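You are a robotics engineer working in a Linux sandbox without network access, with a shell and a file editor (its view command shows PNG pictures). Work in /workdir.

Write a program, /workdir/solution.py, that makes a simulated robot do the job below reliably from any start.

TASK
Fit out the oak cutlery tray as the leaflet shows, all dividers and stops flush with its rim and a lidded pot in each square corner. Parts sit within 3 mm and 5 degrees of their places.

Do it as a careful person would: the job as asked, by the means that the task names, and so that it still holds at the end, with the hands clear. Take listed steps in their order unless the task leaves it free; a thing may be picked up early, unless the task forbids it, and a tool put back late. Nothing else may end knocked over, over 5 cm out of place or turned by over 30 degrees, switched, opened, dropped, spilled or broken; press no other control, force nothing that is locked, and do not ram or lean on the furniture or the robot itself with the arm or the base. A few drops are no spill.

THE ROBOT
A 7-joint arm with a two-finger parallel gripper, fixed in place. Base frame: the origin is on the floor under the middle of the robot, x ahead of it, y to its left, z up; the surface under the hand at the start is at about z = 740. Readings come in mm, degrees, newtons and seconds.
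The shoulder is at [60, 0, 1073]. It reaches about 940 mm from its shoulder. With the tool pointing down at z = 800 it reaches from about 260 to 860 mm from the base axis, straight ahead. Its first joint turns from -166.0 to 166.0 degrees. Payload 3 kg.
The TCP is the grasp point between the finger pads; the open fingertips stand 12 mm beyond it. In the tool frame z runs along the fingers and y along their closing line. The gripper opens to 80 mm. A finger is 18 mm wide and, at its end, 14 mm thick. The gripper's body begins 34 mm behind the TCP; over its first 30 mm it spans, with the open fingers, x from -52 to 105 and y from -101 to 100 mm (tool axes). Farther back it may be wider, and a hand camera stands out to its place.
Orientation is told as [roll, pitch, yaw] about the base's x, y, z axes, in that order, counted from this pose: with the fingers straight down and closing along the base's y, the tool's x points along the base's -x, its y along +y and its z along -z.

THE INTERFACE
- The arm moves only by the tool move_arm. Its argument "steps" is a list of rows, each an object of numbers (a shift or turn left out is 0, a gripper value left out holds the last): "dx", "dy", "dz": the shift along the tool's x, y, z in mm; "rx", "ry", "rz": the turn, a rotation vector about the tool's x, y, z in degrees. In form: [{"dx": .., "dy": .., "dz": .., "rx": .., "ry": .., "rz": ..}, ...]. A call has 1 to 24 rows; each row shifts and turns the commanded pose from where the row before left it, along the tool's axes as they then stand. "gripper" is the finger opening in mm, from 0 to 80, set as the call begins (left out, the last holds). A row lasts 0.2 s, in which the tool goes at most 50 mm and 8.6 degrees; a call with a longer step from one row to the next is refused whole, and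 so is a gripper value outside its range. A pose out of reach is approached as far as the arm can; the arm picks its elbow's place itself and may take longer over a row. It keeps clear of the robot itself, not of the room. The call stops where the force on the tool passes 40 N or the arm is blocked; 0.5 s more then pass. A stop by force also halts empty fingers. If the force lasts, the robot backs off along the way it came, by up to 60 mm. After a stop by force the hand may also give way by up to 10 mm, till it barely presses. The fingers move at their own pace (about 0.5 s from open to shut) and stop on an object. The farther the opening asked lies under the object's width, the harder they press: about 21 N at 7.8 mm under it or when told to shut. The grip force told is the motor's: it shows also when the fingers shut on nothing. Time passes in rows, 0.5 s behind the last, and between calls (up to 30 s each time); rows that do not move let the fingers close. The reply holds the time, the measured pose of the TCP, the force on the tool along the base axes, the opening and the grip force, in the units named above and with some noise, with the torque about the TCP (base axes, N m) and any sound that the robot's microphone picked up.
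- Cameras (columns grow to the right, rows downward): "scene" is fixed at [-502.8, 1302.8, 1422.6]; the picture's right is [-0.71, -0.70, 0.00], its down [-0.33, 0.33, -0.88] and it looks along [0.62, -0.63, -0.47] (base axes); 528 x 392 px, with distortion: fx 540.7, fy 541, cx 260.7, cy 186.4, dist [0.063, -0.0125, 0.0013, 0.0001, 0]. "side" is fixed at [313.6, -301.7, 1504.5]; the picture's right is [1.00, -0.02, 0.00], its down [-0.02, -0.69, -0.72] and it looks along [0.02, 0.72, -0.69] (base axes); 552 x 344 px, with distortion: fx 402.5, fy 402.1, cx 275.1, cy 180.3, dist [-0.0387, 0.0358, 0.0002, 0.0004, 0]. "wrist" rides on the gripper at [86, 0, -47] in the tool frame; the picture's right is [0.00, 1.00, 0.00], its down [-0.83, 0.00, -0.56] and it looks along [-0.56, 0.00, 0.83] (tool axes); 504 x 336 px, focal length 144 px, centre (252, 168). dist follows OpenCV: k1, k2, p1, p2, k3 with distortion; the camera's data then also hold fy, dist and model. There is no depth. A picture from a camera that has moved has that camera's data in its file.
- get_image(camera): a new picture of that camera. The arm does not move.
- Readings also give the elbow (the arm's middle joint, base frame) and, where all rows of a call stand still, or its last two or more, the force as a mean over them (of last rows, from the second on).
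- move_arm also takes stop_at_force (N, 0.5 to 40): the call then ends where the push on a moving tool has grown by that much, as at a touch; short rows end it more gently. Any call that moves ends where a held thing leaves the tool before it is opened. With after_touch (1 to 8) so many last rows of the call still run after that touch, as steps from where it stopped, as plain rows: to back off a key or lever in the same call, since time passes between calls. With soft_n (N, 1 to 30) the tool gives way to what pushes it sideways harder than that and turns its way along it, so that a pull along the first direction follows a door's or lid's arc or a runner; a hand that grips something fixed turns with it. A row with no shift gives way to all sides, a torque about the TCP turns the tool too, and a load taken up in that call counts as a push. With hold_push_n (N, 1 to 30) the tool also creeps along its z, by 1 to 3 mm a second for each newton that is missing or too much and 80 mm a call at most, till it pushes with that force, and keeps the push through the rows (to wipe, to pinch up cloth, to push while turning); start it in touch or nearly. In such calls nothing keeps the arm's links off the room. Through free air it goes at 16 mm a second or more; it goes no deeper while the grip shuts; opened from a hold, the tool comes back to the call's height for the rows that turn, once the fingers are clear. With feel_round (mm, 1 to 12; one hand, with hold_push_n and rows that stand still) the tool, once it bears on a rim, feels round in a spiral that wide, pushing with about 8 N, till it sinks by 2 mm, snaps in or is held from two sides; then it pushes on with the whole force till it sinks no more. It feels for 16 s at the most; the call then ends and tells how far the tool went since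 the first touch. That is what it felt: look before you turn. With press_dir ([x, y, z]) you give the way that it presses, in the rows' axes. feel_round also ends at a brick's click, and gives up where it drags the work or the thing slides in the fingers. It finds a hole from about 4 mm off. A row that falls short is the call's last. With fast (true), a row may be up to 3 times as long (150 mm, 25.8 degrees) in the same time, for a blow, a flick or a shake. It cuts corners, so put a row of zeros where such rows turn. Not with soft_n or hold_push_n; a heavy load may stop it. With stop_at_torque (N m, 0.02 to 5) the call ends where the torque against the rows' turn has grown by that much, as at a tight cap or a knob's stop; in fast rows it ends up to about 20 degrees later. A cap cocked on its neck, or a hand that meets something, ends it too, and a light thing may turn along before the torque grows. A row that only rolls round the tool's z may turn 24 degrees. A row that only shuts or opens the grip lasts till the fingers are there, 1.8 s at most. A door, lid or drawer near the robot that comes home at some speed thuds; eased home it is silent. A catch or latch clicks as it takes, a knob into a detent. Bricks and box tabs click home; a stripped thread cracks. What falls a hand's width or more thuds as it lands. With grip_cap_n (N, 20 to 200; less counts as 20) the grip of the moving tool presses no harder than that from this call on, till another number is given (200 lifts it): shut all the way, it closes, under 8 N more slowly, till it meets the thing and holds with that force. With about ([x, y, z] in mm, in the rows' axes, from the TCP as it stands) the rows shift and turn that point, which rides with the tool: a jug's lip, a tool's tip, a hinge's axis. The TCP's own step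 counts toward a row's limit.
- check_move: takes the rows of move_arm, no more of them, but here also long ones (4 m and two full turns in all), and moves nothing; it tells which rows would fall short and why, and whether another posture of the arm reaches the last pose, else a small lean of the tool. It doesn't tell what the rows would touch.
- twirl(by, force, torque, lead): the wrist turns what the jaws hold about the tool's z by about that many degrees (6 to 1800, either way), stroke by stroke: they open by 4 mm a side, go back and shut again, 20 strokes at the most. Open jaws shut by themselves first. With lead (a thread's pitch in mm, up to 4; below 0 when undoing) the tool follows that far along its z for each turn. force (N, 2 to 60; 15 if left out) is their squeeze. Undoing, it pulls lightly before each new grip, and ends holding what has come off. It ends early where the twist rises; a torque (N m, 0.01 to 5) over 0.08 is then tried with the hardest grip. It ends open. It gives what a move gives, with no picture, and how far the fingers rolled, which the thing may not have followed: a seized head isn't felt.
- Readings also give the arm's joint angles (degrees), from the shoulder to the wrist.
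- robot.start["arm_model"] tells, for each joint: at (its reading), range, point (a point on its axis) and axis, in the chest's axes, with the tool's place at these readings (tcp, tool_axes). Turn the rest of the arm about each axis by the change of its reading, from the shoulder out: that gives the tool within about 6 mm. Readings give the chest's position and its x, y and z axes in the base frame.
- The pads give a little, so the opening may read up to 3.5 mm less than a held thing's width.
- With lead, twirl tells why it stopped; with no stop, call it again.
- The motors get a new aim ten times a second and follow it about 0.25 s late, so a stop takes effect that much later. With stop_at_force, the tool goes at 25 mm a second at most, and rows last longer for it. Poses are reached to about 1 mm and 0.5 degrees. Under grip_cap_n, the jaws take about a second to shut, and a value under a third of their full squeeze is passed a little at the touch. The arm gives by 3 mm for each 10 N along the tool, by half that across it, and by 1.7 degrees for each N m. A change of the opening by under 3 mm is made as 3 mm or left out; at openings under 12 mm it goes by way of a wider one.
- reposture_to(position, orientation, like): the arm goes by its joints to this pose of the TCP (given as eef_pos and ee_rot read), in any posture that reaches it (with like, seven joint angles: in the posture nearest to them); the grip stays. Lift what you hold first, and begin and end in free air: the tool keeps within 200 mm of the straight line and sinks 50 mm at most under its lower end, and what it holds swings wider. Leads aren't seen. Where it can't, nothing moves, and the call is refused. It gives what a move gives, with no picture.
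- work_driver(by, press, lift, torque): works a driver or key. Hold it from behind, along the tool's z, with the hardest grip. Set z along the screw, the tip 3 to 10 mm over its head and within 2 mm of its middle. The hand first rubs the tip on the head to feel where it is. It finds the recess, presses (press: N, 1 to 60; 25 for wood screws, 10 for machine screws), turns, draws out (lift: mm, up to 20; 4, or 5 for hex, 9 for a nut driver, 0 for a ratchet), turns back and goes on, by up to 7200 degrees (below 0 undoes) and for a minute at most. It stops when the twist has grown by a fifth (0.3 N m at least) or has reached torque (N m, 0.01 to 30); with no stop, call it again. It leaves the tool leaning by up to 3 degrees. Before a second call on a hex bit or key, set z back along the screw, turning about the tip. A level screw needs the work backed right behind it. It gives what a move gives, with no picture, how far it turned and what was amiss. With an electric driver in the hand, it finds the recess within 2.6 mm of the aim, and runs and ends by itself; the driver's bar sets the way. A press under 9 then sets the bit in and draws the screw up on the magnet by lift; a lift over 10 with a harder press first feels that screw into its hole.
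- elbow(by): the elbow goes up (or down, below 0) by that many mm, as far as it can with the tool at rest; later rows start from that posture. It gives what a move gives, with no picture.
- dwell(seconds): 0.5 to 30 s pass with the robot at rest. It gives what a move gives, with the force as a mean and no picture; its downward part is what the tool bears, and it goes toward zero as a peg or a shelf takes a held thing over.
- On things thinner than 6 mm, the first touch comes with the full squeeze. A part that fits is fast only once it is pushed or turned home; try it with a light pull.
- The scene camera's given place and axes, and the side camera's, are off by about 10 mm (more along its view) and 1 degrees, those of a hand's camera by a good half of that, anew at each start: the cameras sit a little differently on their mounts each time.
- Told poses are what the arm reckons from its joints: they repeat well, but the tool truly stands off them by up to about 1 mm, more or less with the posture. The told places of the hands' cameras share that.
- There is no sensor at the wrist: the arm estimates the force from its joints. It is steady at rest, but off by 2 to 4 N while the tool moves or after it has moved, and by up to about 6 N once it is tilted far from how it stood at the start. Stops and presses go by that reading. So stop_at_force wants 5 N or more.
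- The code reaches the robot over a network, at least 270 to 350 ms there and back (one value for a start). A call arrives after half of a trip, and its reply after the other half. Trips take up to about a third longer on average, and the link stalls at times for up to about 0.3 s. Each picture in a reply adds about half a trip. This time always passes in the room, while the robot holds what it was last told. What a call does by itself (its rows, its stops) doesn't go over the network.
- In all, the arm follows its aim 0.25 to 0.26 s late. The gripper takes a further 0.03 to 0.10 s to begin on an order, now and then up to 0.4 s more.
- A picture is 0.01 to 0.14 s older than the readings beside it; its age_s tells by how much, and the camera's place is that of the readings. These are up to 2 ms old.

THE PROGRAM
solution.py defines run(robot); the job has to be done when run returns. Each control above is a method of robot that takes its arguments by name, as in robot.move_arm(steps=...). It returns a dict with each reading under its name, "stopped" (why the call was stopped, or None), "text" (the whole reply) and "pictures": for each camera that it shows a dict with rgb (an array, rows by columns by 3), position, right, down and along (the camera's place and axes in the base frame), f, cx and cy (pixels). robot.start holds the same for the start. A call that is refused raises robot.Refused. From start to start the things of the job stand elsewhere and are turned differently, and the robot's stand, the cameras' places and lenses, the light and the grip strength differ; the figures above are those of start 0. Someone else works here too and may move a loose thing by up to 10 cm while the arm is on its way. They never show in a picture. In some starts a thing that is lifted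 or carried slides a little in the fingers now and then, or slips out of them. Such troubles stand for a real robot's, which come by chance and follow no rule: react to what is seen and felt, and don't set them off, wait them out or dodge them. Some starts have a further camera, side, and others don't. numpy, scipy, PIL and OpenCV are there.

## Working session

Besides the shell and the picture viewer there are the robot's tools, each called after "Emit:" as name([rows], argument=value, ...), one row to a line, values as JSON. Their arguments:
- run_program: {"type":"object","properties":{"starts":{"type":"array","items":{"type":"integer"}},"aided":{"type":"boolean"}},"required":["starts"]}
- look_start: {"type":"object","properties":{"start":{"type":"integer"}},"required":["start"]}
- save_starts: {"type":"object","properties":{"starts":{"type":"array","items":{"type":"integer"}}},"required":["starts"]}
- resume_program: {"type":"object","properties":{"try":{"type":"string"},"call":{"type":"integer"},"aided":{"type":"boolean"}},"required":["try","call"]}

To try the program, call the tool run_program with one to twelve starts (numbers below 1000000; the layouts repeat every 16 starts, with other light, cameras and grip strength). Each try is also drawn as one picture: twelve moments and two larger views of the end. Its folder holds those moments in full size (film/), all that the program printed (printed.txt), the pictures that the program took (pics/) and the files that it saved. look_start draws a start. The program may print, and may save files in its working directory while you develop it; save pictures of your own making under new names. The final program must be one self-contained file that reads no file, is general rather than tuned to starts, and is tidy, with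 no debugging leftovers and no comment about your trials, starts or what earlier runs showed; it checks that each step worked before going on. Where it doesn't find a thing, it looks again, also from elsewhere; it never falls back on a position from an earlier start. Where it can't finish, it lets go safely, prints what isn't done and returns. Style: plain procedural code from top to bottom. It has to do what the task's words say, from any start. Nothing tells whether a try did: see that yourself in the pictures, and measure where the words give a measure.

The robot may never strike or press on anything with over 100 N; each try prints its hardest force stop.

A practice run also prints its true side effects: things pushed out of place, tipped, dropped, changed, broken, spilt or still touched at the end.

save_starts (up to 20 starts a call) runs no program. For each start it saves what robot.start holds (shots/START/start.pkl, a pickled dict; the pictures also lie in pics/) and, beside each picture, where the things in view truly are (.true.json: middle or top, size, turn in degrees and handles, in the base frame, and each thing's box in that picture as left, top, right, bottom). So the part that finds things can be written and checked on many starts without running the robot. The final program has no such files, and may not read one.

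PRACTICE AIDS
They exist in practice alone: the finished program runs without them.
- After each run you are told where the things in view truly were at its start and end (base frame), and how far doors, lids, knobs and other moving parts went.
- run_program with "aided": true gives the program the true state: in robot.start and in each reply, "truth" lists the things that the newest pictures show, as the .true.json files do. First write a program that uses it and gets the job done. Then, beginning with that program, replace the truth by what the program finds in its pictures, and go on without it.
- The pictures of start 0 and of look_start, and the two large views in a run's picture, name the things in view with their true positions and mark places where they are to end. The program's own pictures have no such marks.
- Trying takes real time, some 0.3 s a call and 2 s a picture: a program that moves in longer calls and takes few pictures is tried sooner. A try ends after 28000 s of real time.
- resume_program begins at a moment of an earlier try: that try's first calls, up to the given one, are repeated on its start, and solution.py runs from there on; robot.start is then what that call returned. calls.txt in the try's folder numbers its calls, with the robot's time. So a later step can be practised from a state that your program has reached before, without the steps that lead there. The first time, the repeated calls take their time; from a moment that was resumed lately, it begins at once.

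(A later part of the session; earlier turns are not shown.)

```bash
cd /workdir/dev; cat a_geometry.py b_edges.py
```

```text
"""Fits out the cutlery tray: dividers, lane stops, pots and lids, in the leaflet's order.

Every part is a model of boxes whose edges are matched to the hand camera's pictures.
Lengths are in mm, angles in degrees, poses are 4 x 4 matrices.
"""
import functools
import itertools

import cv2
import numpy as np
from numpy.linalg import inv, norm
from scipy.optimize import least_squares
from scipy.spatial.transform import Rotation

# ---------------------------------------------------------------- geometry

FINGERS_DOWN = np.diag([-1.0, 1.0, -1.0, 1.0])


def shift(x=0.0, y=0.0, z=0.0):
    pose = np.eye(4)
    pose[:3, 3] = x, y, z
    return pose


def turn(x=0.0, y=0.0, z=0.0):
    pose = np.eye(4)
    pose[:3, :3] = Rotation.from_rotvec([x, y, z], degrees=True).as_matrix()
    return pose


def as_pose(step):
    return shift(*step[:3]) @ turn(*step[3:])


def as_step(pose):
    return np.r_[pose[:3, 3], Rotation.from_matrix(pose[:3, :3]).as_rotvec(degrees=True)]


def carry(pose, points):
    return np.asarray(points, float) @ pose[:3, :3].T + pose[:3, 3]


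def heading(pose):
    """The turn about the vertical, judged by the y axis."""
    return np.degrees(np.arctan2(-pose[0, 1], pose[1, 1]))


def lean(pose):
    return np.degrees(np.arccos(min(1.0, abs(pose[2, 2]))))


def wrap(angle, period=360.0):
    return (angle + period / 2) % period - period / 2


def lattice(*axes):
    return np.stack(np.meshgrid(*axes, indexing="ij"), -1).reshape(-1, len(axes))


def span(half, step):
    count = int(half / step + 1e-6)
    return np.arange(-count, count + 1) * step


# ---------------------------------------------------------------- the kit
# A part's origin is the middle of its underside; a plank's x runs along it.
# The tray's x runs along its long side, and its square corners lie toward +y.

TABLE = 740.0
RIM, FLOOR, PLANK, SLOT = 50.0, 6.0, 44.0, 4.4
LANES = (-98.4, -32.8, 32.8, 98.4)
CROSS_Y, STOP_Y = 68.4, -35.0
POT, LID_PLUG, LID_PLATE, LID_TOP, KNOB = 56.0, 7.0, 12.2, 26.5, 13.0
RACK_LIFT, RACK_TOP, CROSS_FEET = 4.0, 19.0, (-106, 33)
LONG = ("plain", "left", "right")
HALF_LENGTH = {"cross": 164.5, "plain": 134.5, "left": 134.5, "right": 134.5, "stop": 32.3}


def box(x0, x1, y0, y1, z0, z1):
    return [[min(x0, x1), min(y0, y1), z0], [max(x0, x1), max(y0, y1), z1]]


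def between_slots(half, slots):
    ends = [-half] + [s + side * SLOT for s in sorted(slots) for side in (-1, 1)] + [half]
    return list(zip(ends[::2], ends[1::2]))


def tray_boxes():
    boxes = [box(-165, 165, -135, 135, 0, FLOOR)]
    for s in (-1, 1):
        boxes += [box(-171, 171, 135 * s, 141 * s, 0, RIM), box(165 * s, 171 * s, -135, 135, 0, RIM)]
        boxes += [box(a, b, 130 * s, 135 * s, FLOOR, RIM) for a, b in between_slots(165, LANES)]
        boxes += [box(160 * s, 165 * s, a, b, FLOOR, RIM) for a, b in between_slots(130, (STOP_Y, CROSS_Y))]
    return boxes


def cross_boxes():
    half = HALF_LENGTH["cross"]
    return [box(-half, half, -4, 4, 0, 22)] + [box(a, b, -4, 4, 22, PLANK) for a, b in between_slots(half, LANES)]


def long_boxes(groove_side):
    half, boxes = HALF_LENGTH["plain"], []
    for a, b in between_slots(half, (STOP_Y, CROSS_Y) if groove_side else (CROSS_Y,)):
        boxes.append(box(a, b, -4, 4, 0, PLANK))
    boxes.append(box(CROSS_Y - SLOT, CROSS_Y + SLOT, -4, 4, 22, PLANK))
    if groove_side:
        boxes.append(box(STOP_Y - SLOT, STOP_Y + SLOT, -4 * groove_side, groove_side, 0, PLANK))
    return boxes


def pot_boxes():
    walls = [box(-28, 28, 23 * s, 28 * s, 0, POT) for s in (-1, 1)]
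    walls += [box(23 * s, 28 * s, -23, 23, 0, POT) for s in (-1, 1)]
    return walls + [box(-23, 23, -23, 23, 0, 5)]


def rack_boxes(feet, length, width):
    """The slotted feet that a divider or stop stands in at the start."""
    boxes = [box(x - length / 2, x + length / 2, 5 * s, width / 2 * s, 0, RACK_TOP) for x in feet for s in (-1, 1)]
    return boxes + [box(x - length / 2, x + length / 2, -5, 5, 0, RACK_LIFT) for x in feet]


def within(boxes, points):
    points = points[:, None]
    return ((points > boxes[:, 0]) & (points < boxes[:, 1])).all(2).any(1)


def make_shape(boxes, bevel, plain_boxes=()):
    """Samples the convex edges of a union of boxes. plain_boxes only hide things."""
    boxes, axes, rows = np.array(boxes, float), np.eye(3), []
    for corners, k, i, j in itertools.product(boxes, range(3), (0, 1), (0, 1)):
        a, b = (k + 1) % 3, (k + 2) % 3
        out_a, out_b = axes[a] * (2 * i - 1), axes[b] * (2 * j - 1)
        along = np.arange(corners[0, k] + 0.5, corners[1, k])
        points = along[:, None] * axes[k] + corners[i, a] * axes[a] + corners[j, b] * axes[b]
        convex = np.ones(len(points), bool)
        for p, q in ((1, 1), (1, -1), (-1, 1)):
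            convex &= ~within(boxes, points + 0.1 * (p * out_a + q * out_b))
        for run in np.split(np.arange(len(points)), np.flatnonzero(np.diff(convex)) + 1):
            if convex[run[0]]:
                to_end = np.minimum(run - run[0], run[-1] - run) + 0.5
                rest = np.tile(np.r_[axes[k], out_a, out_b, len(rows)], (len(run), 1))
                rows.append(np.c_[points[run], to_end, rest])
    table = np.concatenate(rows)
    return {"boxes": np.array([*boxes, *plain_boxes], float), "bevel": bevel, "point": table[:, :3],
            "to_end": table[:, 3], "along": table[:, 4:7], "face_a": table[:, 7:10],
            "face_b": table[:, 10:13], "edge": table[:, 13].astype(int)}


SHAPES = {
    "tray": make_shape(tray_boxes(), 1.0),
    "cross": make_shape(cross_boxes(), 1.2),
    "plain": make_shape(long_boxes(0), 1.2),
    "left": make_shape(long_boxes(1), 1.2),
    "right": make_shape(long_boxes(-1), 1.2),
    "stop": make_shape([box(-HALF_LENGTH["stop"], HALF_LENGTH["stop"], -4, 4, 0, PLANK)], 1.2),
    "pot": make_shape(pot_boxes(), 1.5),
    "lid": make_shape([box(-28, 28, -28, 28, LID_PLUG, LID_PLATE), box(-22.5, 22.5, -22.5, 22.5, 0, LID_PLUG)], 1.4,
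                      [box(-6.5, 6.5, -6.5, 6.5, LID_PLATE, LID_TOP)]),
    "cross rack": make_shape(rack_boxes(CROSS_FEET, 14, 38), 1.0),
    "plain rack": make_shape(rack_boxes((-78, 61), 14, 46), 1.0),
    "stop rack": make_shape(rack_boxes((0,), 26, 28), 1.0),
}


def bounds(kind):
    boxes = SHAPES[kind]["boxes"]
    return np.array([boxes[:, 0].min(0), boxes[:, 1].max(0)])


def extent(kind):
    return bounds(kind)[1] - bounds(kind)[0]


def is_long(kind):
    return kind == "cross" or kind in LONG


def corners(block):
    return lattice(*np.array(block).T)


def foot(part):
    """The corners of the part's underside, in its own frame."""
    return corners(bounds(part["kind"]))[::2]


def hand_boxes(opening):
    """The gripper's body and the fingers, in the tool frame."""
    boxes, w = [box(-52, 26, -101, 101, -64, -33)], opening / 2
    for s in (-1, 1):
        boxes += [box(-9, 9, s * w, s * (w + 14), -10, 12), box(-9, 9, s * (w + 4), s * (w + 18), -15, -8),
                  box(-11, 11, s * (w + 4), s * (w + 21), -20, -14), box(-12, 12, s * (w + 7), s * (w + 29), -34, -18)]
    return np.array(boxes, float)


def new_thing(kind, pose, on="table"):
    """The pose is in the frame of what the thing is on: "table" (the base frame), "tray" or "hand"."""
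    return {"kind": kind, "pose": pose, "on": on, "lost": False, "failed grips": []}


# ---------------------------------------------------------------- matching edges to pictures

state = {"mount": np.eye(4), "table colour": np.zeros(2), "things": [], "palettes": {},
         "random": np.random.default_rng(0)}


def make_view(picture, tool=None, opening=None):
    told = np.eye(4)
    u, _, v = np.linalg.svd(np.stack([picture["right"], picture["down"], picture["along"]], 1))
    told[:3, :3], told[:3, 3] = u @ v, picture["position"]
    return {"rgb": cv2.GaussianBlur(picture["rgb"].astype(np.float32), (0, 0), 0.5), "told": told,
            "tool": tool, "opening": opening, "dist": picture.get("dist"),
            "focal": np.array([picture["f"], picture.get("fy", picture["f"])]),
            "centre": np.array([picture["cx"], picture["cy"]]) - 0.5}


def camera(view):
    return view["told"] if view["tool"] is None else view["told"] @ state["mount"]


def placed(thing, tool=None):
    """The thing's pose in the base frame."""
    if thing["on"] == "table":
        return thing["pose"]
    return (tool if thing["on"] == "hand" else state["tray"]["pose"]) @ thing["pose"]


def known(*but):
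    """The things whose places are known."""
    return [thing for thing in state["things"] if not thing["lost"] and not any(thing is other for other in but)]


def pixels(view, points, margin=3):
    """Projects points given in the camera's frame; also tells which fall in the picture."""
    xy = points[:, :2] / np.maximum(points[:, 2:], 1.0)
    if view["dist"] is not None:
        k1, k2, p1, p2, k3 = view["dist"]
        r2 = np.minimum((xy ** 2).sum(1, keepdims=True), 1.0)
        xy = xy * (1 + r2 * (k1 + r2 * (k2 + r2 * k3)) + 2 * xy @ [[p2], [p1]]) + r2 * [p2, p1]
    uv = xy * view["focal"] + view["centre"]
    size = np.array(view["rgb"].shape[1::-1])
    return uv, (points[:, 2] > 5) & ((uv > margin) & (uv < size - 1 - margin)).all(1)


def sample(image, uv, method=cv2.INTER_LINEAR):
    flat = np.clip(uv.reshape(-1, 2), -1e4, 1e4).astype(np.float32)
    padded = np.resize(flat, (len(flat) // 1024 + 1, 1024, 2))
    values = cv2.remap(image, padded, None, method, borderMode=cv2.BORDER_REPLICATE)
    return values.reshape(-1, *image.shape[2:])[:len(flat)].reshape(*uv.shape[:-1], *image.shape[2:])


def first_hit(pose, boxes, eye, points, margin):
    """Where the sights from the eye (0) through the points (1) first meet the boxes, grown by margin."""
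    start = carry(inv(pose), eye)
    ray = carry(inv(pose), points) - start
    ray = 1 / np.where(np.abs(ray) < 1e-9, 1e-9, ray)[:, None]
    a, b = (boxes[:, 0] - margin - start) * ray, (boxes[:, 1] + margin - start) * ray
    enter, leave = np.minimum(a, b).max(2), np.maximum(a, b).min(2)
    return np.where((enter < leave) & (leave > 0), enter, np.inf).min(1)


def hidden(view, points, others, hand_margin):
    """Whether the hand or one of the other things hides these points of the base frame."""
    eye, result = camera(view)[:3, 3], np.zeros(len(points), bool)
    if view["tool"] is not None:
        result |= first_hit(view["tool"], hand_boxes(view["opening"]), eye, points, hand_margin) < 1
    for other in others:
        margin = 0.8 if other["on"] == "hand" else -0.3
        result |= first_hit(placed(other, view["tool"]), SHAPES[other["kind"]]["boxes"], eye, points, margin) < 1
    return result


def outline(thing, view):
    """The thing's visible edge points: pixel, normal, and how they move with thing and camera."""
    shape, pose = SHAPES[thing["kind"]], placed(thing, view["tool"])
    to_camera = inv(camera(view)) @ pose
    point, face_a, face_b, bevel = shape["point"], shape["face_a"], shape["face_b"], shape["bevel"]
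    uv, inside = pixels(view, carry(to_camera, point))
    tangent = pixels(view, carry(to_camera, point + shape["along"]))[0] - uv
    length = np.maximum(norm(tangent, axis=1), 1e-6)
    normal = (tangent / length[:, None]) @ [[0, 1], [-1, 0]]
    see_a, see_b = (((inv(to_camera)[:3, 3] - point) * face).sum(1) for face in (face_a, face_b))
    keep = inside & ((see_a > 0) | (see_b > 0)) & (shape["to_end"] * length > 2.5)
    keep = np.flatnonzero(keep & (np.diff(np.floor(np.cumsum(length * keep) / 4), prepend=-1) > 0))
    world, others = carry(pose, point[keep]), known(thing)
    keep = keep[(first_hit(pose, shape["boxes"], camera(view)[:3, 3], world, -0.05) >= 1)
                & ~hidden(view, world, others, 1.0 if thing["on"] == "hand" else 3.0)]

    # A bevel that looks wide gives two lines; a narrow one gives one, in its middle or on the contour.
    across = pixels(view, carry(to_camera, point + bevel * (face_a - face_b)))[0] - uv
    width = np.abs((across * normal).sum(1)) * (see_a + see_b > 0)
    double, single = keep[width[keep] > 2.6], keep[width[keep] <= 2.6]
    crease = (see_a[single] > 0) & (see_b[single] > 0)
    share = np.r_[np.where(crease, 0.5, np.abs(see_a[single]) > np.abs(see_b[single])), 0 * double, 0 * double + 1]
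    spread = np.hypot(0.25, np.r_[np.where(crease, 0.4, 0.2) * width[single], 0 * double, 0 * double])
    keep = np.r_[single, double, double]
    point = point[keep] - bevel * (share[:, None] * face_a[keep] + (1 - share[:, None]) * face_b[keep])

    q, normal, edge = carry(to_camera, point), normal[keep], shape["edge"][keep]
    slope = np.c_[normal, -(normal * q[:, :2]).sum(1) / q[:, 2]] * view["focal"][0] / q[:, 2:]
    local = slope @ to_camera[:3, :3]
    return {"uv": pixels(view, q)[0], "normal": normal, "point": point, "spread": spread,
            "sigma": spread * np.sqrt(np.maximum(np.bincount(edge)[edge] / 6, 1)),
            "by_thing": np.c_[local, np.radians(np.cross(point, local))],
            "by_camera": -np.c_[slope, np.radians(np.cross(q, slope))]}


def contrast(view, line, reach):
    """The strength of the colour step across each edge point, at offsets half a pixel apart."""
    across = span(reach + 0.5, 0.5)[None, :, None, None] * line["normal"][:, None, None]
    along = span(2, 1)[None, None, :, None] * (line["normal"] @ [[0, 1], [-1, 0]])[:, None, None]
    colours = sample(view["rgb"], line["uv"][:, None, None] + across + along, cv2.INTER_CUBIC).mean(2)
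    return norm(colours[:, 2:] - colours[:, :-2], axis=2)


def nearest_edges(view, line, reach):
    """For each edge point the offset to the likeliest edge of the picture, and that edge's strength."""
    strength, offsets = contrast(view, line, reach + 0.5), span(reach, 0.5)
    before, middle, after = strength[:, :-2], strength[:, 1:-1], strength[:, 2:]
    peaks = np.where((middle >= before) & (middle > after), middle, 0)
    best = np.arange(len(peaks)), (peaks * np.exp(-(offsets / reach) ** 2)).argmax(1)
    bend = np.minimum(before[best] - 2 * middle[best] + after[best], -1e-6)
    return offsets[best[1]] + np.clip(0.25 * (before[best] - after[best]) / bend, -0.5, 0.5), peaks[best]


def search(thing, views, steps):
    """Tries small steps of the thing; gives the one whose edges stand out most."""
    score = np.zeros(len(steps))
    for view in views:
        line = outline(thing, view)
        if len(line["uv"]):
            offsets = line["by_thing"].astype(np.float32) @ steps.T.astype(np.float32)
            reach = np.ceil(min(np.abs(offsets).max(), 60)) + 1
            strength = contrast(view, line, reach)
            strength = cv2.blur(strength / (strength + 12), (3, 1))
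            index = np.clip(np.rint(2 * (offsets + reach)).astype(int), 0, strength.shape[1] - 1)
            score += np.take_along_axis(strength, index, 1).sum(0)
    return steps[score.argmax()]


def equations(thing, view, reach):
    """Weighted linear equations that pull the thing's edges onto those of the picture."""
    line = outline(thing, view)
    if not len(line["uv"]):
        return np.zeros((0, 6)), np.zeros((0, 6)), np.zeros(0), np.zeros(0)
    offset, strength = nearest_edges(view, line, reach)
    trust = strength ** 2 / (strength ** 2 + 8 ** 2) / (1 + (offset / np.hypot(line["spread"], reach / 4)) ** 2)
    weight = np.sqrt(trust) / line["sigma"]
    support = strength / (strength + 8) * np.exp(-(offset / (0.5 + line["spread"])) ** 2)
    return line["by_thing"] * weight[:, None], line["by_camera"] * weight[:, None], offset * weight, support


def parent_axes(thing):
    """Turns a small step along the thing's own axes into one along the axes of what it is on."""
    return np.kron(np.eye(2), thing["pose"][:3, :3])


def refine(thing, views, sigma, reaches=(2.5, 2, 2, 2)):
    """Moves the thing onto its edges; gives how well the pictures bear them out (0 to 1).

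    sigma is how far it may be off, along and about the axes of what it is on.
    """
    prior, moved, support = np.diag(1 / np.array(sigma, float)) @ parent_axes(thing), np.zeros(6), []
    for reach in reaches:
        by_thing, _, offset, support = map(np.concatenate, zip(*[equations(thing, v, reach) for v in views]))
        step = np.linalg.lstsq(np.r_[by_thing, prior], np.r_[offset, -prior @ moved], rcond=None)[0]
        thing["pose"], moved = thing["pose"] @ as_pose(step), moved + step
    return support.sum() / max(len(support), 15)
```

```bash
cd /workdir/dev; cat c_find.py d_arm.py
```

```text
# ---------------------------------------------------------------- finding things


def tones(rgb):
    """Warmth and brightness, both logarithmic and counted from the table's."""
    logs = np.log(rgb + 4)
    return logs[..., 0] - logs[..., 2] - state["table colour"][0], logs[..., 1] - state["table colour"][1]


def colours(view, points, hand_margin=6.0, others=()):
    """Warmth and brightness at these points, and which of them are in sight."""
    uv, seen = pixels(view, carry(inv(camera(view)), points))
    seen[seen] = ~hidden(view, points[seen], others, hand_margin)
    return *tones(sample(view["rgb"], uv)), seen


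def plan_points(frame, half_x, half_y, cell):
    xs, ys = span(half_x, cell), span(half_y, cell)
    return carry(frame, lattice(xs, ys, [0.0])), (len(xs), len(ys))


def rectangles(value, cell, size, ring, angles):
    """For each cell of a plan, how well a rectangle around it stands out from its border, and at what angle."""
    offsets = span(norm(size) / 2 + 1.5 * ring, cell)
    grid, best = lattice(offsets, offsets), np.full(value.shape, -np.inf, np.float32)
    best_angle = np.zeros(value.shape)
    for angle in angles:
        beyond = (np.abs(grid @ turn(z=angle)[:2, :2]) - np.array(size) / 2).max(1)
        inner = np.clip(0.5 - beyond / cell, 0, 1)
        border = np.clip(0.5 - (beyond - ring) / cell, 0, 1) - inner
        kernel = (inner / inner.sum() - border / border.sum()).reshape(len(offsets), -1)
        score = cv2.filter2D(value.astype(np.float32), -1, kernel.astype(np.float32), borderType=cv2.BORDER_CONSTANT)
        best_angle[score > best] = angle
        best = np.maximum(best, score)
    return best.ravel(), best_angle.ravel()


def peaks(score, points, count, apart):
    score, found = score.copy(), []
    for _ in range(count):
        found.append(score.argmax())
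        score[norm(points - points[found[-1]], axis=1) < apart] = -np.inf
    return found


def guess_trays(views, count):
    """The likeliest poses of the tray, as the most oak-coloured rectangles within the arm's reach."""
    points, size = plan_points(shift(z=TABLE + RIM + 5), 1000, 1000, 8)
    value, sights = np.ones(len(points)), np.zeros(len(points))
    for view in views:
        warmth, _, seen = colours(view, points, 12.0)
        neutral = np.percentile(np.log((view["rgb"][..., 0] + 4) / (view["rgb"][..., 2] + 4)), 30)
        value[seen] = np.clip((warmth[seen] + state["table colour"][0] - neutral - 0.3) / 0.15, -1, value[seen])
        sights += seen
    value = (value * np.minimum(sights / min(len(views), 2), 1)).reshape(size)
    score, angle = rectangles(value, 8, (342, 282), 24, np.arange(0, 180, 3))
    score[np.abs(norm(points[:, :2], axis=1) - 580) > 280] = -np.inf
    return [shift(*points[i, :2], TABLE) @ turn(z=angle[i]) for i in peaks(score, points, count, 45)]


def steps_of(x=(0,), y=(0,), z=(0,), roll=(0,), pitch=(0,), yaw=(0,)):
    return lattice(x, y, z, roll, pitch, yaw).astype(float)


def fit_tray(tray, views, wide):
    """Fits the tray's edges from a guess that is up to about `wide` off."""
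    for half in (wide, wide / 2):
        xy = span(half, half / 8)
        steps = steps_of(xy, xy, span(half * 0.7, half / 8), yaw=span(half / 8, half / 32))
        tray["pose"] = tray["pose"] @ as_pose(search(tray, views, steps))
        support = refine(tray, views, (10, 10, 10, 2, 2, 2), (4, 3, 3, 2, 2))
    return support


def calibrate(tray, views):
    """Fits the hand camera's mount together with the tray, which is seen from several sides."""
    own = [new_thing("tray", tray["pose"]) for _ in views]
    for thing, view in zip(own, views):
        fit_tray(thing, [view], 28)
    sights = [inv(camera(view)) @ thing["pose"] for thing, view in zip(own, views)]
    level = shift(*tray["pose"][:2, 3], TABLE) @ turn(z=heading(tray["pose"]))

    def misfit(p):
        to_tray = inv(level @ shift(p[0], p[1]) @ turn(z=p[2]))
        gaps = [as_step(to_tray @ view["told"] @ as_pose(p[3:]) @ sight) for view, sight in zip(views, sights)]
        return (np.array(gaps + [p[3:] / 20]) * [1, 1, 1, 3, 3, 3]).ravel()

    p = least_squares(misfit, least_squares(misfit, np.zeros(9), loss="soft_l1").x, loss="cauchy").x
    tray["pose"], state["mount"] = level @ shift(p[0], p[1]) @ turn(z=p[2]), as_pose(p[3:])
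    for reach in (3, 2, 2, 2):
        by_thing, by_camera, offset, support = map(np.concatenate, zip(*[equations(tray, v, reach) for v in views]))
        step = np.linalg.lstsq(np.c_[by_thing[:, [0, 1, 5]], by_camera], offset, rcond=None)[0]
        tray["pose"] = tray["pose"] @ shift(step[0], step[1]) @ turn(z=step[2])
        state["mount"] = state["mount"] @ as_pose(step[3:])
    return support.mean(), (norm(misfit(p).reshape(-1, 6), axis=1) < 5)[:-1].mean()


def orient_tray(tray, views):
    """Turns the tray's frame so that the housings in its short walls are where the pictures show them."""
    def housings(pose):
        thing, found = new_thing("tray", pose), []
        for view in views:
            x, y, z = np.abs(outline(thing, view)["point"].T)
            found += list(equations(thing, view, 2)[3][(x > 150) & (x < 166) & (y < 100) & (z > 8) & (z < 48)])
        return np.mean(found)

    tray["pose"] = max((tray["pose"], tray["pose"] @ turn(z=180)), key=housings)


def learn_table_colour(tray, views):
    points = plan_points(tray["pose"], 560, 170, 8)[0]
    points = points[~covers(tray, points, 10)]
    warmth, light, seen = map(np.concatenate, zip(*[colours(view, points, others=[tray]) for view in views]))
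    counts, edges = np.histogram(warmth[seen], np.arange(-1, 1, 0.02))
    usual = edges[np.convolve(counts, np.ones(5), "same").argmax()] + 0.01
    state["table colour"] += usual, np.median(light[seen & (np.abs(warmth - usual) < 0.05)])


def covers(thing, points, margin):
    """Which points lie over or under the thing."""
    flat = turn(z=-heading(placed(thing)))
    own, points = carry(flat @ placed(thing), corners(bounds(thing["kind"])))[:, :2], carry(flat, points)[:, :2]
    return ((points > own.min(0) - margin) & (points < own.max(0) + margin)).all(1)


def oak(warmth, light):
    return warmth / 0.45 + np.minimum(light + 0.3, 0) / 1.2


def maple(warmth, light):
    return np.minimum(warmth / 0.3, 2 + light / 0.5)


def brass(warmth, light):
    return (warmth - 0.3) / 0.3


def walnut(warmth, light):
    return np.minimum(-light / 1.2, 2 + warmth / 0.2)


def not_table(warmth, light):
    return np.maximum(-warmth / 0.1, warmth / 0.3)


# For each kind: its colour, the height of the slice that is searched, and the angles to try.
LOOKS = {
    "cross": (oak, 36, np.arange(0, 180, 1.5)),
    "plain": (oak, 36, np.arange(0, 180, 1.5)),
    "pot": (walnut, 30, np.arange(0, 90, 6)),
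    "stop": (walnut, 32, np.arange(0, 180, 5)),
    "lid": (maple, 8, np.arange(0, 90, 6)),
}


def steep(view, points, angle):
    """Whether the camera looks down on the points within that angle of the vertical."""
    ray = camera(view)[:3, 3] - points
    return ray[..., 2] > norm(ray, axis=-1) * np.cos(np.radians(angle))


def occupancy(points, views, cue):
    """How far the points show a colour from everywhere (0 to 1). Sights that meet known things don't count."""
    values = [np.full(len(points), np.inf)]
    for view in views:
        eye, near = camera(view)[:3, 3], np.flatnonzero(steep(view, points, 58))
        warmth, light, seen = colours(view, points[near])
        on_table = eye + (points[near] - eye) * (eye[2] - TABLE) / (eye[2] - points[near, 2:])
        for thing in known():
            seen &= first_hit(placed(thing, view["tool"]), bounds(thing["kind"])[None], eye, on_table, 2.0) >= 1
        values.append(values[0].copy())
        values[-1][near[seen]] = np.clip(cue(warmth, light), 0, 1)[seen]
    lowest, second = np.sort(values, 0)[:2]
    return np.where(second < np.inf, 0.7 * lowest + 0.3 * second, np.where(lowest < np.inf, 0.6 * lowest, 0))


def near_views(thing, views, count=4):
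    """The views that show the thing best."""
    views = [view for view in views if steep(view, placed(thing)[:3, 3], 65)]
    sizes = [len(outline(thing, view)["uv"]) for view in views]
    return [views[i] for i in np.argsort(sizes)[::-1][:count] if sizes[i] > 8]


def fit_resting(thing, views, wide):
    """Fits a thing that stands level, from a guess that is up to about `wide` off."""
    views, half = near_views(thing, views), extent(thing["kind"])[0] / 2
    if not views:
        return 0.0
    xy, yaw = span(wide, wide / 8), np.degrees(min(wide / half, 0.25)) * span(0.8, 0.8 / 6)
    thing["pose"] = thing["pose"] @ as_pose(search(thing, views, steps_of(xy, xy, yaw=yaw)))
    if half > 100:
        thing["pose"] = thing["pose"] @ as_pose(search(thing, views, steps_of(span(4 * wide, 0.7))))
    return refine(thing, views, (3, 3, 0.3, 0.1, 0.1, 3))


def judge(kind, pose, views):
    """Fits a thing near a guess, and scores its edges and its colour."""
    if kind in HALF_LENGTH:
        guesses, wide = [new_thing(kind, pose @ shift(z=RACK_LIFT))], 5
    else:
        guesses, wide = [new_thing(kind, pose @ turn(z=angle)) for angle in (0, 22, -22, 45)], 12
    thing = max(guesses, key=lambda guess: fit_resting(guess, views, wide))
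    support = [fit_resting(thing, views, reach) for reach in (wide * 0.7, 3)][-1]
    cue, height, _ = LOOKS[kind]
    points = lattice(extent(kind)[0] / 2 * np.array([-0.95, -0.9, -0.85, 0.85, 0.9, 0.95]), [-1, 1], [height])
    colour = occupancy(carry(thing["pose"], points - [0, 0, thing["pose"][2, 3] - TABLE]), views, cue).reshape(2, -1).mean(1).min()
    if kind == "lid":
        colour = min(colour, occupancy(carry(thing["pose"], lattice([-2, 2], [-2, 2], [22])), views, brass).mean())
    thing["dbg"] = support, colour  #D
    thing["score"] = (support - 0.2) * min(1.0, colour / 0.5) ** 2
    return thing


def find_parts(kind, count, views, frame, half_x, half_y):
    """Looks for that many parts of a kind in a stretch of the table; lists those found among the things."""
    cue, height, angles = LOOKS[kind]
    points, size = plan_points(frame @ shift(z=height), half_x, half_y, 3)
    score, angle = rectangles(occupancy(points, views, cue).reshape(size), 3, extent(kind)[:2], 12, angles)
    for thing in state["things"]:
        score[covers(thing, points, 22)] = -np.inf
    guesses, found = [], []
    for _ in range(count + 5):
        best = score.argmax()
        pose = shift(*points[best, :2], TABLE) @ turn(z=heading(frame) + angle[best])
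        score[covers(new_thing(kind, pose), points, (extent(kind)[0] / 2, 25))] = -np.inf
        guesses.append(judge(kind, pose, views))
    guesses.sort(key=lambda thing: -thing["score"])
    log(kind, [(t["score"], *t["dbg"], *as_step(inv(state["tray"]["pose"]) @ t["pose"])[:2].round().astype(int)) for t in guesses[:count + 2]])  #D
    for thing in guesses:
        middle = carry(thing["pose"], lattice(span(0.4, 0.1) * extent(kind)[0], [0], [0]))
        if thing["score"] > 0.02 and len(found) < count and not any(covers(t, middle, 4).any() for t in state["things"]):
            state["things"].append(thing)
            found.append(thing)
    return found

# ---------------------------------------------------------------- moving the arm

SHOULDER, TWISTS = np.array([60.0, 0.0, 1073.0]), (-110, 203)
CAMERA_AND_WRIST = np.array([box(26, 108, -40, 40, -90, -34), box(-60, 60, -60, 60, -270, -100)], float)
FOREARM_END = np.array([turn(z=angle)[:3, :3] @ [135, 0, z] for angle in range(0, 360, 15) for z in (-170, -250)])


class Setback(Exception):
    """A step did not work out."""


def held():
    return [thing for thing in state["things"] if thing["on"] == "hand"]


def note(reply):
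    """Keeps a reply's readings; tells whether the call ran to its end."""
    tool = shift(*reply["eef_pos"])
    tool[:3, :3] = Rotation.from_euler("xyz", reply["ee_rot"], degrees=True).as_matrix()
    state.update(tool=tool @ FINGERS_DOWN, opening=reply["gripper_width"], joints=reply["joint angles"])
    state["reply"] = reply  #D
    if reply["stopped"] or "aim" not in state:
        state["aim"] = state["tool"]
        log("stopped:", (reply["stopped"] or "")[:60], reply["ft_force"], reply["eef_pos"])  #D
    for part in held():
        if state["opening"] < part["grip"]["width"] - 4:
            part.update(on="table", pose=placed(part, state["tool"]), lost=True)
            raise Setback("it slipped out of the fingers")
    return not reply["stopped"]


def move(robot, *poses, pace=45.0, **options):
    """Takes the tool through the poses in straight lines, `pace` mm to a row; False if it was stopped."""
    waypoints = [state["aim"]]
    for pose in poses:
        start = waypoints[-1]
        change = as_step(inv(start) @ pose)
        count = int(max(norm(change[:3]), norm(change[3:]) * 5.5) / pace) + 1
        waypoints += [start @ as_pose(change * (i + 1) / count) for i in range(count)]
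    for first in range(0, len(waypoints) - 1, 24):
        stretch = waypoints[first:first + 25]
        rows = [dict(zip(("dx", "dy", "dz", "rx", "ry", "rz"), as_step(inv(a) @ b).tolist()))
                for a, b in zip(stretch, stretch[1:])]
        state["aim"] = stretch[-1]
        if not note(robot.move_arm(steps=rows, **options)):
            return False
    return True


def set_fingers(robot, opening):
    note(robot.move_arm(steps=[{}, {}, {}], gripper=opening))


def rise(robot, height, pace=20.0, **options):
    return move(robot, shift(z=height) @ state["aim"], pace=pace, **options)


def look(robot):
    """A picture of the hand camera, with the arm at rest. Also keeps the reckoned aim from drifting."""
    note(robot.dwell(seconds=0.5))
    drift = as_step(inv(state["aim"]) @ state["tool"])
    if np.abs(drift).max() > 1.5: log("drift", drift)  #D
    state["aim"] = state["aim"] @ as_pose(drift - 0.75 * np.clip(drift, -1, 1))
    view = make_view(robot.get_image(camera="wrist")["pictures"]["wrist"], opening=state["opening"])
    view["tool"] = view["told"] @ state["camera to tool"]
    view["n"] = robot.count() - 1  #D
    return view


def bearing(pose):
    return np.degrees(np.arctan2(pose[1, 3] - SHOULDER[1], pose[0, 3] - SHOULDER[0]))


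def distance(pose):
    return norm(pose[:2, 3] - SHOULDER[:2])


def twist(tool):
    """The hand's turn about the vertical; 0 with its camera toward the robot."""
    return wrap(heading(tool) - bearing(tool) - 45) + 45


def posture(tool):
    """With the elbow right on top: how far the wrist lies beyond easy reach, and the angles of its three joints."""
    along, offset = tool[:3, 2], np.r_[tool[:2, 3] - SHOULDER[:2], 0] / distance(tool)
    for _ in range(4):
        wrist = tool[:3, 3] - 210 * along - 88 * offset - SHOULDER
        reach, radius = norm(wrist), norm(wrist[:2])
        slope = np.arcsin(wrist[2] / reach) - np.arccos(min(1.0, reach / 786 + 60.6 / reach)) - 0.212
        forearm = np.array([*wrist[:2] / radius * np.cos(slope), np.sin(slope)])
        offset = forearm - (forearm @ along) * along
        offset /= norm(offset) + 1e-9
    sideways = (along[1] * wrist[0] - along[0] * wrist[1]) / radius
    swivel = np.arctan2(sideways, (forearm[2] * (forearm @ along) - along[2]) / np.cos(slope))
    roll = np.degrees(np.arctan2(-offset @ tool[:3, 1], -offset @ tool[:3, 0]))
    return reach - 704, abs(np.degrees(swivel)), np.degrees(np.arccos(forearm @ along)), roll


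def strain(tool):
    """How awkward the pose is for the arm; infinite where it doesn't reach or the wrist is at a limit."""
    (beyond, swivel, bend, roll), upright = posture(tool), twist(tool)
    roll = upright + wrap(roll - upright)
    margins = np.array([-beyond, 135 - swivel, bend - swivel / 4, 170 - bend,
                        min(roll, upright) - TWISTS[0], TWISTS[1] - max(roll, upright)])
    if margins.min() < 0 or tool[2, 2] > 0.1:
        return np.inf
    return abs(roll - 30) / 100 + np.maximum(0, [40, 45, 15, 15, 12, 12] - margins).sum() / 10


def within_reach(tool):
    """The pose, drawn toward the robot or pushed away from it as far as the arm needs."""
    push = max(0.0, 310 - distance(tool)) - 1.1 * max(0.0, posture(tool)[0])
    return shift(*turn(z=bearing(tool))[:3, 0] * push) @ tool


def top(thing):
    return carry(placed(thing), corners(bounds(thing["kind"])))[:, 2].max()


def outermost(tool):
    """The corners of the hand and of what it holds, with the tool at this pose."""
    points = [FOREARM_END] + [corners(block) for block in (*hand_boxes(state["opening"]), *CAMERA_AND_WRIST)]
    points += [carry(part["pose"], corners(bounds(part["kind"]))) for part in held()]
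    return carry(tool, np.concatenate(points))


def in_front(tool):
    """The pose, drawn forward till it is clear of the leaflet, which leans back behind the tray."""
    if "site" not in state:
        return tool
    _, behind, height = carry(inv(state["site"]), outermost(tool)).T
    return shift(*state["site"][:3, 1] * min(0.0, (150 + height / 2 - behind).min())) @ tool


def unwind(robot):
    """High above the table, takes the arm by its joints back to its usual posture, with the fingers down."""
    state["aim"] = state["tool"]
    move(robot, within_reach(shift(z=max(0.0, TABLE + 400 - state["aim"][2, 3])) @ state["aim"]), pace=20)
    angle = np.clip(bearing(state["tool"]), -140, 140)
    position = carry(shift(*SHOULDER) @ turn(z=angle), [400, 0, 100])
    note(robot.reposture_to(position=position.tolist(), orientation=[0, 0, wrap(angle + 30)], like=[angle, -10, 0, 110, 0, 70, -30]))
    state["aim"] = state["tool"]
    log("unwound", state["joints"])  #D


def route(start, target):
    """Poses from one to the other. A hand that leans far is set upright for the way."""
    stations = [np.r_[pose[:3, 3], twist(pose), as_step(turn(z=-heading(pose)) @ pose @ FINGERS_DOWN)[3:]]
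                for pose in (start, target)]
    if max(lean(start), lean(target)) > 40 and np.abs(stations[1] - stations[0]).max() > 60:
        stations[1:1] = [station * [1, 1, 1, 1, 0, 0, 0] for station in stations]
    poses = [start]
    for a, b in zip(stations, stations[1:]):
        for values in np.linspace(a, b, int(np.abs((b - a) / [80, 80, 80, 14, 14, 14, 14]).max()) + 2)[1:]:
            place = shift(*values[:3])
            poses.append(place @ turn(z=bearing(place) + values[3]) @ turn(*values[4:]) @ FINGERS_DOWN)
    return poses


def travel(robot, target, **options):
    """Goes to the pose above all known things and in front of the leaflet; with a load, low and gently."""
    if abs(state["joints"][2]) > 75 and not held():
        unwind(robot)
    level = max([TABLE + POT] + [top(t) for t in state["things"] if t["on"] != "hand"]) + (18 if held() else 70)
    path = [within_reach(shift(z=max(0.0, level - outermost(pose)[:, 2].min())) @ pose)
            for pose in route(state["aim"], target)]
    if len(path) > 2:
        path = path[:1] + [within_reach(in_front(pose)) for pose in path] + path[-1:]
    if not move(robot, *path, target, pace=20 if held() else 45, **options):
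        raise Setback("the arm was stopped on its way")
    if norm((state["tool"] - target)[:3, 3]) > 15:
        log("short", state["joints"], as_step(inv(target) @ state["tool"]))  #D
        unwind(robot)
        raise Setback("the arm fell short")


def look_from(robot, frame, x, y, height, yaw):
    """A picture with the camera over that place of the frame, looking down and toward `yaw`."""
    eye, to_tool = frame @ shift(x, y, height) @ turn(z=yaw), FINGERS_DOWN @ shift(-86, 0, 47)
    wanted = twist(eye @ to_tool)
    travel(robot, within_reach(in_front(eye @ turn(z=np.clip(wanted, TWISTS[0] + 8, TWISTS[1] - 8) - wanted) @ to_tool)))
    return look(robot)


def settle(robot, target, points, tolerance):
    """Brings points that ride with the tool to where the target pose puts them, as seen from above.

    The arm stops a little differently each time, so it comes in anew until it stands well.
    """
    level = turn(z=-heading(target))
    for attempt in range(25):
        move(robot, target, target, target)
        error = carry(level @ state["tool"], points) - carry(level @ target, points)
        if (np.abs(error[:, :2]) <= np.array(tolerance) * (1 + attempt / 15)).all():
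            break
        state["aim"] = state["aim"] @ as_pose(as_step(inv(target) @ state["tool"]) / (attempt + 2))
        move(robot, shift(z=2) @ target @ shift(2, 2) @ turn(z=1))
    log("settle", attempt, np.abs(error).max(0))  #D
```

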